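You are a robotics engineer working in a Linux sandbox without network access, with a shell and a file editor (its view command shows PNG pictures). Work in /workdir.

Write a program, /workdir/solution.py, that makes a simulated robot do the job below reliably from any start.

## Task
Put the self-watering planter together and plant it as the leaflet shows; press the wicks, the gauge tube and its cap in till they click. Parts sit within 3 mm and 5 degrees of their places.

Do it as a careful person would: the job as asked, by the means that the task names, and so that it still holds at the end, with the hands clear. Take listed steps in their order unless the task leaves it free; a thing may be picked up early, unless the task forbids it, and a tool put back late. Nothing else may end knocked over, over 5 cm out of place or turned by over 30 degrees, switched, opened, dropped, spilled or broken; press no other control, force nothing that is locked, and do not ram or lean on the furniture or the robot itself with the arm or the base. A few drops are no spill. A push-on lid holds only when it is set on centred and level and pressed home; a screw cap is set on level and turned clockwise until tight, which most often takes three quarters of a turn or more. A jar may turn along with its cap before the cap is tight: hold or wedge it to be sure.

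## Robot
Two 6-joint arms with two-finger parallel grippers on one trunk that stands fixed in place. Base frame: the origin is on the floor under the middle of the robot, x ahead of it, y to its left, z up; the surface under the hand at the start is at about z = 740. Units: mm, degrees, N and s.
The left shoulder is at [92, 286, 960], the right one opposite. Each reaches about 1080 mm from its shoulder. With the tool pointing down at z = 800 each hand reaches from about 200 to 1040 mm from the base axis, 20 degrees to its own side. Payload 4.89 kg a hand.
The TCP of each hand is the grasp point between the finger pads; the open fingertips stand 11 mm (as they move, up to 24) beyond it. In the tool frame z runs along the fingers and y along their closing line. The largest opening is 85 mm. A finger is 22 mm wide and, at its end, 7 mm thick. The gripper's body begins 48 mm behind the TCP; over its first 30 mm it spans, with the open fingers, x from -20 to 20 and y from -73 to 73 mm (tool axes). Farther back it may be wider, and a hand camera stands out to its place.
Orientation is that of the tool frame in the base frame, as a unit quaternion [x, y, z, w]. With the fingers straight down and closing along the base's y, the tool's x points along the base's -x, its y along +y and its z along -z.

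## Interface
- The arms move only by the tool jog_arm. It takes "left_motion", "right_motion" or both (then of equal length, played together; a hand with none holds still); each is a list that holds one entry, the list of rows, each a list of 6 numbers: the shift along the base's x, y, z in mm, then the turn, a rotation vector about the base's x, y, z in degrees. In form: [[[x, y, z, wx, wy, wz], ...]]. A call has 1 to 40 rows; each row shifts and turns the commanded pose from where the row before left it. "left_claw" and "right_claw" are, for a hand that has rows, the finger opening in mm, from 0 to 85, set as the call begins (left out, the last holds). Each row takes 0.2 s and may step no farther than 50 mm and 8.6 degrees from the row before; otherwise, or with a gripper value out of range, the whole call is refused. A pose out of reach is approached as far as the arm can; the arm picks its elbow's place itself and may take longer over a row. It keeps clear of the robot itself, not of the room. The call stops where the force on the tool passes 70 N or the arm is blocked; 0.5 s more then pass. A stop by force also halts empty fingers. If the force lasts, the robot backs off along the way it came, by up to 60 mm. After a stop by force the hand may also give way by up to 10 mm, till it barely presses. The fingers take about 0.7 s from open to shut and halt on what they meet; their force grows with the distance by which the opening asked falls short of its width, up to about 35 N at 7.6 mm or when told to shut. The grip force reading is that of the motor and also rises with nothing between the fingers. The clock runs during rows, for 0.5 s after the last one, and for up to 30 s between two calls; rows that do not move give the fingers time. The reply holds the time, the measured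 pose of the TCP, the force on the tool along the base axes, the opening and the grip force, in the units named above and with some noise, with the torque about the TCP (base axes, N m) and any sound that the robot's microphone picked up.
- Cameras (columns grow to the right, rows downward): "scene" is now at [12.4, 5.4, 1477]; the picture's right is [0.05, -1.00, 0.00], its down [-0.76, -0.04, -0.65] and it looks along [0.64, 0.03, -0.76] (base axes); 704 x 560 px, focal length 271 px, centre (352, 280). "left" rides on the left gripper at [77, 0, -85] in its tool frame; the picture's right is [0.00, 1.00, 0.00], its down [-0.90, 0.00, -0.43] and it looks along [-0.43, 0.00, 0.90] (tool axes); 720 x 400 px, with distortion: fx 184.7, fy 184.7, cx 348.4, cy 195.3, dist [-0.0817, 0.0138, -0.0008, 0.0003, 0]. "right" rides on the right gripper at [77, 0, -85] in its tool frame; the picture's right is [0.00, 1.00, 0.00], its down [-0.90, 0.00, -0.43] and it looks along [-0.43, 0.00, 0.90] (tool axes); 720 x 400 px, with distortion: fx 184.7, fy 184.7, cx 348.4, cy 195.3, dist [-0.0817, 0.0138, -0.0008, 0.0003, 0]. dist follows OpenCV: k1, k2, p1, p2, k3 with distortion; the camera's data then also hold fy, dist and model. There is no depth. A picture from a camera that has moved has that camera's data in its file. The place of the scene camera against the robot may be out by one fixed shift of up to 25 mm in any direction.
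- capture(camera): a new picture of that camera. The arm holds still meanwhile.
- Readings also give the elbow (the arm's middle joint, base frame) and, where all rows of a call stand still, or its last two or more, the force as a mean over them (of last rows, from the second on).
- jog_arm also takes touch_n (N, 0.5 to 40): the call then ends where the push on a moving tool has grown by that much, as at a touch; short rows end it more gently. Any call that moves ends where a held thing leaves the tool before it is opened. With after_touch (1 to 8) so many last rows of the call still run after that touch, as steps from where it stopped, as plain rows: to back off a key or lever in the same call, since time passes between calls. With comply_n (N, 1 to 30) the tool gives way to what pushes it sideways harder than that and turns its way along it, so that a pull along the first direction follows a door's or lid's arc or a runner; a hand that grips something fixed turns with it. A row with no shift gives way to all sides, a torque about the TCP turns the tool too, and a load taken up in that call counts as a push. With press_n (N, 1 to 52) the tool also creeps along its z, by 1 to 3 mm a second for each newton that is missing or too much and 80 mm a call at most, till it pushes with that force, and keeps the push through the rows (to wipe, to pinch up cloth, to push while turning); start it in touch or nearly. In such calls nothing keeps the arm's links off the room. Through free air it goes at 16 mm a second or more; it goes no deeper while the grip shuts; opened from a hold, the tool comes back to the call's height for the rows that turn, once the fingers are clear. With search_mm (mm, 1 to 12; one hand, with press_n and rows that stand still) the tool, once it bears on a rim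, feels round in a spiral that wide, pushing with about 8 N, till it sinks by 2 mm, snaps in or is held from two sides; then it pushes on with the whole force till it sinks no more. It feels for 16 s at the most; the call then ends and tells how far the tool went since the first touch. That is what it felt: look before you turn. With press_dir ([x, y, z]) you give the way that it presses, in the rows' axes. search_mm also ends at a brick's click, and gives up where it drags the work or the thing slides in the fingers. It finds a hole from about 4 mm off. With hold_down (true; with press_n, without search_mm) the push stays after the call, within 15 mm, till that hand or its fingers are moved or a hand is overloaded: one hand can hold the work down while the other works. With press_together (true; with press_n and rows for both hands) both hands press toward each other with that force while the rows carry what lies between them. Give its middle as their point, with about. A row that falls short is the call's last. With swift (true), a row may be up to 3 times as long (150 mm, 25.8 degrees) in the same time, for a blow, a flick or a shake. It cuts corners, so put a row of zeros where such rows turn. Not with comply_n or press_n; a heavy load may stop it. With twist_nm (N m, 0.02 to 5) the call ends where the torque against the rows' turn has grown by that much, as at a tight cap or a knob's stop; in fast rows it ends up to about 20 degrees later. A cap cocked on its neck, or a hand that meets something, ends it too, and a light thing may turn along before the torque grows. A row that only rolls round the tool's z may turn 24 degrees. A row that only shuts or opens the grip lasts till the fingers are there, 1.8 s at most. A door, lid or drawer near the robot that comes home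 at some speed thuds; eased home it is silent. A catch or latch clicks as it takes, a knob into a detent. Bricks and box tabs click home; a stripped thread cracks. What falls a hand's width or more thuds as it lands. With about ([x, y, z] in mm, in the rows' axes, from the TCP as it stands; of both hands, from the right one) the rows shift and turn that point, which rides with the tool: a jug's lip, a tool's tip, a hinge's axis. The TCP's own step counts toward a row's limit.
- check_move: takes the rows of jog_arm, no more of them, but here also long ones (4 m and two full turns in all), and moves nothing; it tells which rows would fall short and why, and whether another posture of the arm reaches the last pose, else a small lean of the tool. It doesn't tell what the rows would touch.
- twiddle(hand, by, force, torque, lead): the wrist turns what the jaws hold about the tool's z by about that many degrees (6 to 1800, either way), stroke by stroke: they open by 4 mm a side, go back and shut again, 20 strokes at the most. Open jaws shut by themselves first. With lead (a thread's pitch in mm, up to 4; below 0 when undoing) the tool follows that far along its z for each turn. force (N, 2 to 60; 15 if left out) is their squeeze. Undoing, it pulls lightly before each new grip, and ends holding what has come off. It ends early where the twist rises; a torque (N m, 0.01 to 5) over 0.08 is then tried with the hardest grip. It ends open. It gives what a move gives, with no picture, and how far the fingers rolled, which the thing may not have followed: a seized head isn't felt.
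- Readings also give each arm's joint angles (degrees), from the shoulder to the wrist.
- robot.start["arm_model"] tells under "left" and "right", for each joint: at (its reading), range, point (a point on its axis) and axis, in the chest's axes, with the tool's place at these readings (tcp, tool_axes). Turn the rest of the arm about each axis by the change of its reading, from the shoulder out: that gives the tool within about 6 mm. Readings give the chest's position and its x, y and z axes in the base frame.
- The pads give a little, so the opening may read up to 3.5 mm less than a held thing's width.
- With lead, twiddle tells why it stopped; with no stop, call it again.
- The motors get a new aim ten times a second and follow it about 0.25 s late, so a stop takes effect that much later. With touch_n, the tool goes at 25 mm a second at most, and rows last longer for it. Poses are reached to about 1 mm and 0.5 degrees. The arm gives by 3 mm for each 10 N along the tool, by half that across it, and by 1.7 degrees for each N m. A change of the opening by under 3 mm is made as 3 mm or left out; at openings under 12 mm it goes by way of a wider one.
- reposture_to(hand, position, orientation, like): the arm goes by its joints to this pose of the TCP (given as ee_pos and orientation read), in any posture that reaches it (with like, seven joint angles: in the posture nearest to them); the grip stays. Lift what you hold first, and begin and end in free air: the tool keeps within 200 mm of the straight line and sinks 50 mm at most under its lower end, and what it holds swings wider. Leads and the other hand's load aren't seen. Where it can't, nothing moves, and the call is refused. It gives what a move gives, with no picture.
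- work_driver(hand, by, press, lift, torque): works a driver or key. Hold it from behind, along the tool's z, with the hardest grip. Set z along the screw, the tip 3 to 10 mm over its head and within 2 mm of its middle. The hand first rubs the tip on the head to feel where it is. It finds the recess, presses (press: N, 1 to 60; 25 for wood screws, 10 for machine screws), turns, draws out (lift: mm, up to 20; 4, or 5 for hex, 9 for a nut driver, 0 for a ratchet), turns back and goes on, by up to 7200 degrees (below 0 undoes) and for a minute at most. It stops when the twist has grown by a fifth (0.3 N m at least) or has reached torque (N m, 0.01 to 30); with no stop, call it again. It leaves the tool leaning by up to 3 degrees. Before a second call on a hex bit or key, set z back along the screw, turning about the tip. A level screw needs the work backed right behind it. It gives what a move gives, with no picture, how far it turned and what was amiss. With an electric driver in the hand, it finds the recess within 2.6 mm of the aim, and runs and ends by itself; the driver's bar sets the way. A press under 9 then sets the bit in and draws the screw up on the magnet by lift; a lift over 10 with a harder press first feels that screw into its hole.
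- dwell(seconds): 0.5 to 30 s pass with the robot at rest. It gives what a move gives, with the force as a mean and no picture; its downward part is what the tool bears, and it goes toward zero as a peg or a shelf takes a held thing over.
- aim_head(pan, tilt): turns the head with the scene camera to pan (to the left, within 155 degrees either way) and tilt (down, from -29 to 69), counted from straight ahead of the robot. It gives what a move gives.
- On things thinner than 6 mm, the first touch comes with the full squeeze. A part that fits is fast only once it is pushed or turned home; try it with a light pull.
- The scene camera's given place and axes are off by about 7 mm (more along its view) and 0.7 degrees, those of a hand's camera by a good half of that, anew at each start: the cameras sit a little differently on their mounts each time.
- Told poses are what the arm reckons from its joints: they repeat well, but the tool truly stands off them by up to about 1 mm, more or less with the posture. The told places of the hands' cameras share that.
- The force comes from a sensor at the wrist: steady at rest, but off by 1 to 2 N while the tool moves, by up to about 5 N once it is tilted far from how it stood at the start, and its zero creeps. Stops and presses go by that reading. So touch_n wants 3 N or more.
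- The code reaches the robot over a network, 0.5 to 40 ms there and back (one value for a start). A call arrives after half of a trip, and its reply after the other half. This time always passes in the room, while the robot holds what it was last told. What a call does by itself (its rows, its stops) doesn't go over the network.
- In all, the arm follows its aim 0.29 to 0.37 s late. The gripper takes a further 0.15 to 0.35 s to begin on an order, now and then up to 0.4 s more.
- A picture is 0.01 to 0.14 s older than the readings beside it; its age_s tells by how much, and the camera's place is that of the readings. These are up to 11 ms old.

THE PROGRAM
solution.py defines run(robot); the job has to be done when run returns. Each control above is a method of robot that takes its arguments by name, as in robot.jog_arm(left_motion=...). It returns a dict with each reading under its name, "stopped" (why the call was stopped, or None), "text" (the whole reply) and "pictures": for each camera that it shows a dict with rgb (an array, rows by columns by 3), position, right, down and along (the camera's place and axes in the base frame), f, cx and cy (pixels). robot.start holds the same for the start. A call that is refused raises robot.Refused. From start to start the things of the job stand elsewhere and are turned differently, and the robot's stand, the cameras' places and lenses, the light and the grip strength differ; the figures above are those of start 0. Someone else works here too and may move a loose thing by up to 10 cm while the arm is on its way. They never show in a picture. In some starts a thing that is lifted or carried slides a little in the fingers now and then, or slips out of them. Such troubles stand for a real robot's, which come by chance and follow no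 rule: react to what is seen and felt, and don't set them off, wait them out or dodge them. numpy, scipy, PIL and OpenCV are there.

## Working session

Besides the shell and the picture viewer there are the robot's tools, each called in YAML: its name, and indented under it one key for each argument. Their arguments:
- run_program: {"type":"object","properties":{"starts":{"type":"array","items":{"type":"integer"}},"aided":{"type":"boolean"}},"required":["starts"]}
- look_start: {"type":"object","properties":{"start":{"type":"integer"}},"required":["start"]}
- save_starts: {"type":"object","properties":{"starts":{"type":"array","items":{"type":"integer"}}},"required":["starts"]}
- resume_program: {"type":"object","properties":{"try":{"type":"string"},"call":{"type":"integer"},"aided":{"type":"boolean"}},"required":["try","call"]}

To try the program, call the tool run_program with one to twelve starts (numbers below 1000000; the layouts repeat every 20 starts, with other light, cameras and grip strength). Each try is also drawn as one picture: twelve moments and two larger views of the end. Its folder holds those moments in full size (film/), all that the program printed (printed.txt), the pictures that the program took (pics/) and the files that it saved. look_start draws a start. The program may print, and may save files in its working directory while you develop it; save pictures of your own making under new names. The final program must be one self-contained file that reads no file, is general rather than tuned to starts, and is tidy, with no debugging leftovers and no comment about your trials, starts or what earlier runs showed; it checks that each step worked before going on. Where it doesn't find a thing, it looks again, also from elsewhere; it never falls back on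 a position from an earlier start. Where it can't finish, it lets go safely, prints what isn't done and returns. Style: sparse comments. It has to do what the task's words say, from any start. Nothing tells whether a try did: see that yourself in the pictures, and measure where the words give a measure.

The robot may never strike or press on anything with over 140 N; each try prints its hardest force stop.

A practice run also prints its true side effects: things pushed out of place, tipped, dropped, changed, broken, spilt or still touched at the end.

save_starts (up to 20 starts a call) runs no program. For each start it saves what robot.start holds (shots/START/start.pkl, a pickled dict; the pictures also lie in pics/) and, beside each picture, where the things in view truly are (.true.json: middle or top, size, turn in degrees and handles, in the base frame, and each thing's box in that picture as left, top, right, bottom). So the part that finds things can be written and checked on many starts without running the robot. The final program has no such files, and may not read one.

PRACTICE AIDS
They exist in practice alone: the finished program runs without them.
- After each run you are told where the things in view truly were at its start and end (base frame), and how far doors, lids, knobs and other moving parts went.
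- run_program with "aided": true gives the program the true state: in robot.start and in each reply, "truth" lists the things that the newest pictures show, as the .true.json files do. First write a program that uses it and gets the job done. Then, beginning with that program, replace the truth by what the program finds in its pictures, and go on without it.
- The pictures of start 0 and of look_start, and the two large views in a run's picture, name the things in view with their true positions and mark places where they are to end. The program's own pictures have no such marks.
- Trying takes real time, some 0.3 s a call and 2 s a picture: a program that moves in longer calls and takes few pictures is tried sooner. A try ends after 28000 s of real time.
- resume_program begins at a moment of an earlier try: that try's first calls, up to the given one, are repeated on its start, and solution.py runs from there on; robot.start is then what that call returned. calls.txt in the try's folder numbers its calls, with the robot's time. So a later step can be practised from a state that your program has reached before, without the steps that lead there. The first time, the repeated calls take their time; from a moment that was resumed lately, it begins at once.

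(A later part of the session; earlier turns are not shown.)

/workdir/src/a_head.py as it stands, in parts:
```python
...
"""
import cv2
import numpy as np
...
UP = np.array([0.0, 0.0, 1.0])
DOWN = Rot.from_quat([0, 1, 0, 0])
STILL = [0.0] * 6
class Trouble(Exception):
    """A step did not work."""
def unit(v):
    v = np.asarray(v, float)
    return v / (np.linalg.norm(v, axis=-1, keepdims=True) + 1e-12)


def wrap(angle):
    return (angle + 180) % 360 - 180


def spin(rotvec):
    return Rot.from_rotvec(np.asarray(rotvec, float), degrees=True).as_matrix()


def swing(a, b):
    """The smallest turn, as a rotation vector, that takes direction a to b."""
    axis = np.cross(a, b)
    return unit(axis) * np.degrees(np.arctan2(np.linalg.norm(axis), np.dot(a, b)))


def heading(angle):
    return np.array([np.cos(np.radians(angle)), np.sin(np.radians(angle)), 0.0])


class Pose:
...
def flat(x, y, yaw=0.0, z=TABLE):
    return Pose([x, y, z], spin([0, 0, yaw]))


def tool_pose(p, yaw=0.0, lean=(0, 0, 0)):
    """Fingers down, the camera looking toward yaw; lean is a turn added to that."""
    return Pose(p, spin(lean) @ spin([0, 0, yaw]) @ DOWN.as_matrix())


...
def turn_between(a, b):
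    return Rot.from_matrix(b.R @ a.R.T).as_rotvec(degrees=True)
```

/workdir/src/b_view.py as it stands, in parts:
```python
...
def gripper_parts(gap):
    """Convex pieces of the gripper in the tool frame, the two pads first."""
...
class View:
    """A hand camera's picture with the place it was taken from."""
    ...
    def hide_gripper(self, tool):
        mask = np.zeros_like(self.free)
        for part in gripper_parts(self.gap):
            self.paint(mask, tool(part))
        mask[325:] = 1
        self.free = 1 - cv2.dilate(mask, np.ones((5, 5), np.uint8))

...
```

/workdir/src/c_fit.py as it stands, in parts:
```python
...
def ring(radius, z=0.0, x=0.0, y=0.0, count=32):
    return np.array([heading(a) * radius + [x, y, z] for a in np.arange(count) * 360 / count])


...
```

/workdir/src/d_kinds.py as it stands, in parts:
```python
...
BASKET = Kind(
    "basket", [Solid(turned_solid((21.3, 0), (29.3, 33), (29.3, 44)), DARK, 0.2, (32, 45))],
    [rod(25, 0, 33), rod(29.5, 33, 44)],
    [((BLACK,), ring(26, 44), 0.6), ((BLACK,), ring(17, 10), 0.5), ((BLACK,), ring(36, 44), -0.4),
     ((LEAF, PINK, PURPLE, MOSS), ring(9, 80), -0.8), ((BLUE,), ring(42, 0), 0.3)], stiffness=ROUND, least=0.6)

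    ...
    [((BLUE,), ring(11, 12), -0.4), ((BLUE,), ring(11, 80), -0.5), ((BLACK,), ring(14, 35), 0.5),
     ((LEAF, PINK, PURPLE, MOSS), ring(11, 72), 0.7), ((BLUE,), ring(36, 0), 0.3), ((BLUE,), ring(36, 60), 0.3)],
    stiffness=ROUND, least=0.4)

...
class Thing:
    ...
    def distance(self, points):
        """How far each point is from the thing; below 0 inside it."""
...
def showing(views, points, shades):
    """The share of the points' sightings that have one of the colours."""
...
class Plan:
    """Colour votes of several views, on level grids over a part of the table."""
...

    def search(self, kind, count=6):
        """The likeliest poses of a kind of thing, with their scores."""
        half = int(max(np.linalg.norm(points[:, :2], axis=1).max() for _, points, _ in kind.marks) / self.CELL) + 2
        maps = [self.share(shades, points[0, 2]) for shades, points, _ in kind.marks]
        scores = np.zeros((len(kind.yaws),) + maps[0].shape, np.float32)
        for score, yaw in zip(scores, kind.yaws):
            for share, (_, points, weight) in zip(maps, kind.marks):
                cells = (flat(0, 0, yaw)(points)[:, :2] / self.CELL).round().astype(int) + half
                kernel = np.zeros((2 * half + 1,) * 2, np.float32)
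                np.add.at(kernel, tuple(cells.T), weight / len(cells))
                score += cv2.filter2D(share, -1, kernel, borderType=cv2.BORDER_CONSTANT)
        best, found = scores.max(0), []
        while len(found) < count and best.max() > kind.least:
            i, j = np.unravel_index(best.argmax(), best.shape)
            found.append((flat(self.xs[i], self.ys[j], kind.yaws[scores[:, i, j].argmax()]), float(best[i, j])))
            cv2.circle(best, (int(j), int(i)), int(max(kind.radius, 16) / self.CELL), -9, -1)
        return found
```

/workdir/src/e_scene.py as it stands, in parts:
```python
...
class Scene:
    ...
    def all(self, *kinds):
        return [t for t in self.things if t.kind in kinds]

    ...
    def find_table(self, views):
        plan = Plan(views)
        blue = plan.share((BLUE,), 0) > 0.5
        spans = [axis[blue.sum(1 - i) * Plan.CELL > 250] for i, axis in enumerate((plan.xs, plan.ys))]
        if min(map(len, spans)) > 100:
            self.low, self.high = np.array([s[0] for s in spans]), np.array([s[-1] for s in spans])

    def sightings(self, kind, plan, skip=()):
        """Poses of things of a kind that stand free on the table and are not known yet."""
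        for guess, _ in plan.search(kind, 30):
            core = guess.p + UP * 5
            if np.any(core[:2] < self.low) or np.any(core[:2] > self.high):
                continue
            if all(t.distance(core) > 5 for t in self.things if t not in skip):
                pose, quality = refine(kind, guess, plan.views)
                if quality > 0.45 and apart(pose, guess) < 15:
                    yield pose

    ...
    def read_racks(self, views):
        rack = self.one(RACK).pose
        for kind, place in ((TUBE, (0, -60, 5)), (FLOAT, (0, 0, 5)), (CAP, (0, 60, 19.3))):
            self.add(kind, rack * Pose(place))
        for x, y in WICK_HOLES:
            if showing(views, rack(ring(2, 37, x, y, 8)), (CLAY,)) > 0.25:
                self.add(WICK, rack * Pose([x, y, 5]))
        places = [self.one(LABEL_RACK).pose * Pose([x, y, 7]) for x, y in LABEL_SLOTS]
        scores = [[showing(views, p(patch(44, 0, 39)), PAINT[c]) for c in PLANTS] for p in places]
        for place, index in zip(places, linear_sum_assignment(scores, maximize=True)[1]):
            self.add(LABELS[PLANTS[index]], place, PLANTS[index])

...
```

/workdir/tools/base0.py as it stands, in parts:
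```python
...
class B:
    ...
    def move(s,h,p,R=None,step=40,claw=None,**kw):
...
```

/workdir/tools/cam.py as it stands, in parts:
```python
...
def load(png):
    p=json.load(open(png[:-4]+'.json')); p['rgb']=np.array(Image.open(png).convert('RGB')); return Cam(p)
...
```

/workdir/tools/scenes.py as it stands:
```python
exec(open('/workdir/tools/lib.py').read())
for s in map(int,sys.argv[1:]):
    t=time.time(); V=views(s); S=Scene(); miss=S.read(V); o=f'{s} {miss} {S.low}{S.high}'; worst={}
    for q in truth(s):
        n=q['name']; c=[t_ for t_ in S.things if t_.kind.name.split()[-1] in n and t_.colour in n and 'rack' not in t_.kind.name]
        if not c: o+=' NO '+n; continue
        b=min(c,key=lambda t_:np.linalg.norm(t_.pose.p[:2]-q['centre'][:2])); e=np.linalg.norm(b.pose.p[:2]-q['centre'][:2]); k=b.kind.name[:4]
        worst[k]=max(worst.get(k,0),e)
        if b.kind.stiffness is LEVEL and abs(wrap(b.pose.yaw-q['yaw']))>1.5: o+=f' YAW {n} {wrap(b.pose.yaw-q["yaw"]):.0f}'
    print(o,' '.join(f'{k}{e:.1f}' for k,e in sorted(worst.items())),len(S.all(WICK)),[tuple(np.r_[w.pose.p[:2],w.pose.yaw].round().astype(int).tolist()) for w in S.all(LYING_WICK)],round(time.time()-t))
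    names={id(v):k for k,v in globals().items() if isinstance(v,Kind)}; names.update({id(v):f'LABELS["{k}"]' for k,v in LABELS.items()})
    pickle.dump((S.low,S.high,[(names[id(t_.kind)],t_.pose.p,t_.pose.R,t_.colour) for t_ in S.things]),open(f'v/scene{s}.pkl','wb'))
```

```bash
cd /workdir; python - <<'E'
s=open('/workdir/src/d_kinds.py').read()
s=s.replace('(29.3, 44)), DARK, 0.2, (32, 45))]','(29.3, 44)), (0.4, 0.0, -1.0), 0.12, (32, 45))]')
s=s.replace('''((BLUE,), ring(36, 60), 0.3)],
    stiffness=ROUND, least=0.4)''','''((BLUE,), ring(36, 60), 0.3)],
    stiffness=ROUND, least=0.85)''')
s=s.replace('stiffness=ROUND, least=0.6)','stiffness=ROUND, least=0.68)')
open('/workdir/src/d_kinds.py','w').write(s)
s=open('/workdir/src/e_scene.py').read()
s=s.replace('quality > 0.45 and','quality > 0.28 and')
s=s.replace('''            if showing(views, rack(ring(2, 37, x, y, 8)), (CLAY,)) > 0.25:
''','''            clay = showing(views, rack(ring(2, 37, x, y, 8)), (CLAY,))
            if clay - showing(views, rack(ring(3, 19, x, y, 8)), (BLACK,)) > 0.15:
''')
s=s.replace('''        spans = [axis[blue.sum(1 - i) * Plan.CELL > 250] for i, axis in enumerate((plan.xs, plan.ys))]
        if min(map(len, spans)) > 100:
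''','''        spans = [axis[blue.sum(1 - i) * Plan.CELL > 250] for i, axis in enumerate((plan.xs, plan.ys))]
        spans = [max(np.split(s, np.flatnonzero(np.diff(s) > 2 * Plan.CELL) + 1), key=len) for s in spans]
        if min(map(len, spans)) > 200:
''')
s=s.replace('''        for guess, _ in plan.search(kind, 30):
            core = guess.p + UP * 5
            if np.any(core[:2] < self.low) or np.any(core[:2] > self.high):
                continue
            if all(t.distance(core) > 5 for t in self.things if t not in skip):
''','''        for guess in plan.search(kind, self.low, self.high):
            if all(t.distance(guess.p + UP * 5) > 5 for t in self.things if t not in skip):
''')
open('/workdir/src/e_scene.py','w').write(s)
s=open('/workdir/src/d_kinds.py').read()
a=s.index('        best, found = scores.max(0), []')
s=s[:a]+'''        best = scores.max(0) * np.outer(*((a > l) & (a < h) for a, l, h in zip((self.xs, self.ys), low, high)))
        while best.max() > kind.least:
            i, j = np.unravel_index(best.argmax(), best.shape)
            cv2.circle(best, (int(j), int(i)), int(max(kind.radius, 16) / self.CELL), 0, -1)
            yield flat(self.xs[i], self.ys[j], kind.yaws[scores[:, i, j].argmax()])
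'''
s=s.replace('''    def search(self, kind, count=6):
        """The likeliest poses of a kind of thing, with their scores."""''','''    def search(self, kind, low, high):
        """Likely poses of a kind of thing between two corners, the best first."""''')
open('/workdir/src/d_kinds.py','w').write(s)
E
cat > src/f_arm.py <<'E'


# ---------------------------------------------------------------- the arms

def lattice(corners, spacing=8.0):
    """Points that fill a block given by its eight corners."""
    block = corners.reshape(2, 2, 2, 3)
    for axis in range(3):
        first, last = np.moveaxis(block, axis, 0)
        count = int(np.ceil(np.linalg.norm(last - first, axis=-1).max() / spacing)) + 1
        block = np.moveaxis(np.linspace(first, last, count), 0, axis)
    return block.reshape(-1, 3)


@lru_cache(None)
def tool_balls(gap):
    """The gripper, its camera and the flange as balls (x, y, z, radius) in the tool frame."""
    parts = gripper_parts(gap) + [box((-20, 20), (-44, 44), (-100, -80))]
    points = np.vstack([lattice(part) for part in parts] + [ring(r, -82, count=16) for r in (25, 37)])
    big = [[0, 0, z, 40] for z in (-115, -140, -165, -190)] + [[42, 0, -125, 28]]
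    big += [[80, y, z, 27] for y in (-10, 10) for z in (-94, -115)]
    return np.vstack([np.c_[points, np.zeros(len(points))], big])


class Posture:
    """How an arm stands for a tool pose; sign is 1 for the left arm and -1 for the right."""

    def __init__(self, sign, tool):
        base = np.array([60.0, 420.0 * sign, 960.0])
        wrist = tool.p - 242 * tool.z
        out = max(np.hypot(*(wrist - base)[:2]), 135)
        self.heading = np.degrees(np.arctan2(*(wrist - base)[1::-1]) + sign * np.arcsin(134 / out))
        lateral = heading(self.heading + 90)
        axis = unit(np.cross(tool.z, lateral))
        bend = wrist - 100 * axis
        knuckle = bend + sign * 134 * lateral
        self.span = np.linalg.norm(knuckle - base)
        self.roll = np.degrees(np.arctan2(axis @ np.cross(tool.R[:, 0], tool.z) * -1, -axis @ tool.R[:, 0]))
        self.ok = out > 230 and 240 < self.span < 810 and abs(self.roll) < 171 and abs(tool.z @ lateral) < 0.87
        forward = (knuckle - base) / self.span
        along = min((self.span ** 2 + 425 ** 2 - 392 ** 2) / (2 * self.span), 425)
        elbow = base + forward * along + np.cross(forward, lateral) * np.sqrt(425 ** 2 - along ** 2)
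        links = [(wrist + 20 * tool.z, wrist - 25 * tool.z, 2, 52), (wrist, bend - 25 * axis, 4, 52),
                 (bend, knuckle + sign * 20 * lateral, 4, 52), (knuckle, elbow, 8, 48),
                 (elbow, elbow - sign * 150 * lateral, 3, 70)]
        self.balls = np.vstack([np.c_[np.linspace(a, b, n), np.full(n, r + 5.0)] for a, b, n, r in links])


def lean_and_yaw(pose):
    lean = swing(-UP, pose.z)
    return lean, Pose(R=spin(-lean) @ pose.R @ DOWN.as_matrix().T).yaw


def glide(sign, a, b, stride, turn=7.5):
    """Poses from a to b in even steps, turning the way round that the wrist allows."""
    (lean_a, yaw_a), (lean_b, yaw_b) = lean_and_yaw(a), lean_and_yaw(b)
    first, last = Posture(sign, a), Posture(sign, b)
    expected = last.roll - first.roll + last.heading - first.heading
    swept = expected + wrap(yaw_b - yaw_a - expected)
    count = int(max(np.linalg.norm(b.p - a.p) / stride, np.hypot(swept, np.linalg.norm(lean_b - lean_a)) / turn)) + 1
    return [tool_pose(a.p + (b.p - a.p) * t, yaw_a + swept * t, lean_a + (lean_b - lean_a) * t)
            for t in np.arange(1, count + 1) / count]


class Hand:
    def __init__(self, robot, side):
        self.robot, self.side = robot, side
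        self.sign = 1 if side == "left" else -1
        self.mount, self.white = LENS, 1.0
        self.load = self.hold = None
        self.read(robot.start)
        self.aim, self.claw = self.pose, 85.0
        self.home = tool_pose([340, 380 if side == "left" else -330, 1090])

    def read(self, reply):
        key = self.side + "_"
        self.pose = Pose(reply[key + "ee_pos"], Rot.from_quat(reply[key + "orientation"]).as_matrix())
        self.gap = reply[key + "finger_gap"]
        self.force = np.array(reply.get(key + "mean force", reply[key + "wrist_force"]), float)
        self.text = reply.get("text", "")

    def jog(self, poses, claw=None, still=2, **options):
        """Goes through the poses; tells whether a touch ended the move."""
        rows, last = [], self.aim
        for pose in poses:
            rows.append([float(v) for v in np.r_[pose.p - last.p, turn_between(last, pose)]])
            last = pose
        rows += [STILL] * still
        if claw is not None:
            self.claw = options[self.side + "_claw"] = float(np.clip(claw, 0, 85))
        for start in range(0, len(rows), 40):
            reply = self.robot.jog_arm(**{self.side + "_motion": [rows[start:start + 40]]}, **options)
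            options.pop(self.side + "_claw", None)
            self.read(reply)
            trace_call(self, last, reply, options)  #DBG
            if reply["stopped"]:
                self.aim = self.pose
                if "touch_n" in options and "touch" in reply["stopped"]:
                    return True
                raise Trouble(f"the {self.side} hand stopped: {reply['stopped']}")
        self.aim = last
        return False

    def go(self, goal, stride=20.0, **options):
        return self.jog(glide(self.sign, self.aim, goal, stride), **options)

    def grip(self, claw):
        self.jog([], claw, still=4 + int(abs(claw - self.gap) / 20))

    def picture(self):
        return self.robot.capture(camera=self.side)["pictures"][self.side]

    def view(self, picture, pose):
        view = View(picture, pose * self.mount, max(self.gap - 0.4, 0), self.white)
        view.hide_gripper(pose)
        trace_view(self, picture, pose)  #DBG
        return view

    def look(self):
        return self.view(self.picture(), self.pose)

    def balls(self, pose, gap=None, cargo=None):
        tool = tool_balls(round(self.claw if gap is None else gap))
        if cargo is not None:
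            tool = np.vstack([tool, np.c_[cargo, np.zeros(len(cargo))]])
        return np.vstack([np.c_[pose(tool[:, :3]), tool[:, 3]], Posture(self.sign, pose).balls])
E
sed -i 's/^import cv2$/from functools import lru_cache\n\nimport cv2/' src/a_head.py
cat > /tmp/a.py <<'E'
exec(open('/workdir/tools/lib.py').read())
log=pickle.load(open('/workdir/runs/007_start0/log.pkl','rb'))
for k,p,pos,q,j in log[2:7]+log[12:15]:
    sg=1 if k=='left' else -1; P=Posture(sg,Pose(pos,Rot.from_quat(q).as_matrix()))
    el=np.degrees(np.arccos((P.span**2-425**2-392**2)/2/425/392))
    print(k,j,round(P.heading,1),round(el,1),round(P.roll,1),P.ok)
print(Posture(1,tool_pose([552.7,401,1035.7])).balls[-3],len(tool_balls(20)))
E
python /tmp/a.py
export OMP_NUM_THREADS=1 OPENBLAS_NUM_THREADS=1; python tools/scenes.py $(seq 0 9) > /tmp/o1 2>&1 & python tools/scenes.py $(seq 10 19) > /tmp/o2 2>&1; wait; cat /tmp/o1 /tmp/o2 | sed 's/\[ *[0-9]*\. *-[0-9]*\.\]\[[0-9 .]*\]//'
```

```text
left [-6.7, 44.4, 0.0, 48.6, 93.0, 90.0, -6.8] 6.7 48.6 6.8 True
left [16.6, 43.0, 0.0, 51.0, 94.0, 90.0, 16.5] -16.6 51.1 -16.5 True
left [17.8, 22.3, 0.0, 87.2, 109.7, 89.9, -71.9] -17.8 87.1 72.0 True
left [27.7, 14.9, 0.0, 111.0, 148.7, 101.2, 25.3] -27.7 111.0 -25.3 True
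left [20.6, 16.5, 0.0, 95.2, 111.6, 90.0, 110.4] -20.6 95.2 -110.4 True
right [21.5, 27.1, 0.0, 80.0, 107.1, 89.5, -69.2] 21.5 79.9 -69.1 True
right [31.7, 19.8, 0.0, 103.9, 145.7, 102.5, 28.4] 31.7 103.9 28.3 True
right [24.7, 21.3, 0.0, 88.6, 110.2, 90.3, 113.6] 24.7 88.7 113.6 True
[  57.55  419.41 1384.99   75.  ] 1411
0 []  bask0.9 deck0.2 floa0.5 labe0.8 seed1.6 trou0.4 wick0.2 1 [(484, 253, 20), (491, 326, 74), (655, 436, 44)] 17
1 []  bask0.6 deck0.8 floa0.6 labe0.8 seed1.4 trou0.4 wick0.9 1 [(648, 243, -57), (953, 368, 23), (1039, 271, -35)] 17
2 []  bask0.7 deck0.2 floa0.7 labe1.3 seed2.4 trou0.5 wick0.6 1 [(917, 345, -19), (723, 444, -13), (886, 399, -3)] 17
3 []  bask0.8 deck0.6 floa0.9 labe0.8 seed1.6 trou0.1 wick0.6 1 [(584, 338, -49), (666, -5, 7), (894, 270, -171)] 17
4 []  bask0.9 deck0.3 floa0.5 labe0.8 seed1.9 trou0.6 wick0.7 1 [(539, 286, -163), (398, 336, 168), (866, 279, 88)] 19
5 []  bask1.4 deck0.5 floa0.3 labe0.8 seed1.5 trou0.4 wick0.3 1 [(679, 324, 17), (931, 363, -107), (922, 207, 135)] 17
6 ['trough', 'label rack', 'seedling'] [275.   5.][1073.  617.] NO stoneware trough NO gauge float NO green shamrock seedling NO green plant label NO pink cyclamen seedling NO pink plant label NO purple shamrock seedling NO purple plant label NO white cyclamen seedling NO white plant label NO clay wick bask0.9 deck0.7 0 [] 10
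7 []  bask0.9 deck1.0 floa0.4 labe1.0 seed1.9 trou0.6 wick0.9 1 [(888, 326, -107), (914, 453, 97), (834, 409, 171)] 17
8 []  bask0.5 deck0.7 floa0.5 labe0.2 seed1.6 trou0.4 wick0.7 1 [(972, 357, -112), (1055, 343, -48), (1012, 264, 21)] 17
9 []  bask0.8 deck0.2 floa0.3 labe1.0 seed2.3 trou0.4 wick0.3 1 [(649, 302, -83), (532, 260, 14), (787, 224, -103)] 16
10 []  bask2.3 deck1.8 floa1.7 labe1.6 seed2.8 trou1.5 wick1.8 1 [(448, 179, -37), (480, 240, -5), (815, 368, 168)] 17
11 []  bask0.6 deck0.5 floa0.2 labe1.2 seed1.7 trou0.5 wick0.6 1 [(387, 297, -61), (614, 285, 70), (657, 274, -78)] 17
12 ['label rack', 'basket']  YAW stoneware trough 180 NO gauge float NO mesh basket NO green plant label NO mesh basket NO pink plant label NO mesh basket NO purple plant label NO mesh basket NO white plant label NO clay wick deck0.6 seed2.1 trou105.0 0 [] 10
13 []  YAW clay wick -2 bask0.8 deck0.5 floa0.2 labe0.4 seed1.3 trou0.2 wick0.4 1 [(701, 353, 125), (621, 322, 99), (610, 253, 61)] 16
14 []  bask0.7 deck0.4 floa0.9 labe0.9 seed1.4 trou0.5 wick0.5 1 [(988, 420, 121), (973, 375, -18), (924, 389, 76)] 17
15 []  bask1.1 deck0.5 floa1.3 labe0.8 seed1.9 trou0.4 wick1.3 1 [(767, 410, 60), (1009, 341, -33), (830, 284, -140)] 17
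16 []  bask0.7 deck0.3 floa0.6 labe1.3 seed1.7 trou0.3 wick1.0 1 [(519, 258, -13), (937, 290, -135), (715, 257, 77)] 17
17 []  bask0.7 deck0.4 floa0.8 labe0.6 seed2.0 trou0.6 wick0.4 1 [(509, 410, 179), (887, 346, -18), (850, 297, 155)] 17
18 ['trough', 'label rack', 'seedling']  NO stoneware trough NO gauge float NO green shamrock seedling NO green plant label NO pink cyclamen seedling NO pink plant label NO purple shamrock seedling NO purple plant label NO white cyclamen seedling NO white plant label NO clay wick bask0.8 deck1.3 0 [] 10
19 ['leaflet', 'trough', 'label rack', 'seedling'] [326.  29.][1124.  668.] NO stoneware trough NO gauge float NO green shamrock seedling NO green plant label NO pink cyclamen seedling NO pink plant label NO purple shamrock seedling NO purple plant label NO white cyclamen seedling NO white plant label NO clay wick bask0.6 deck0.5 0 [] 10
```

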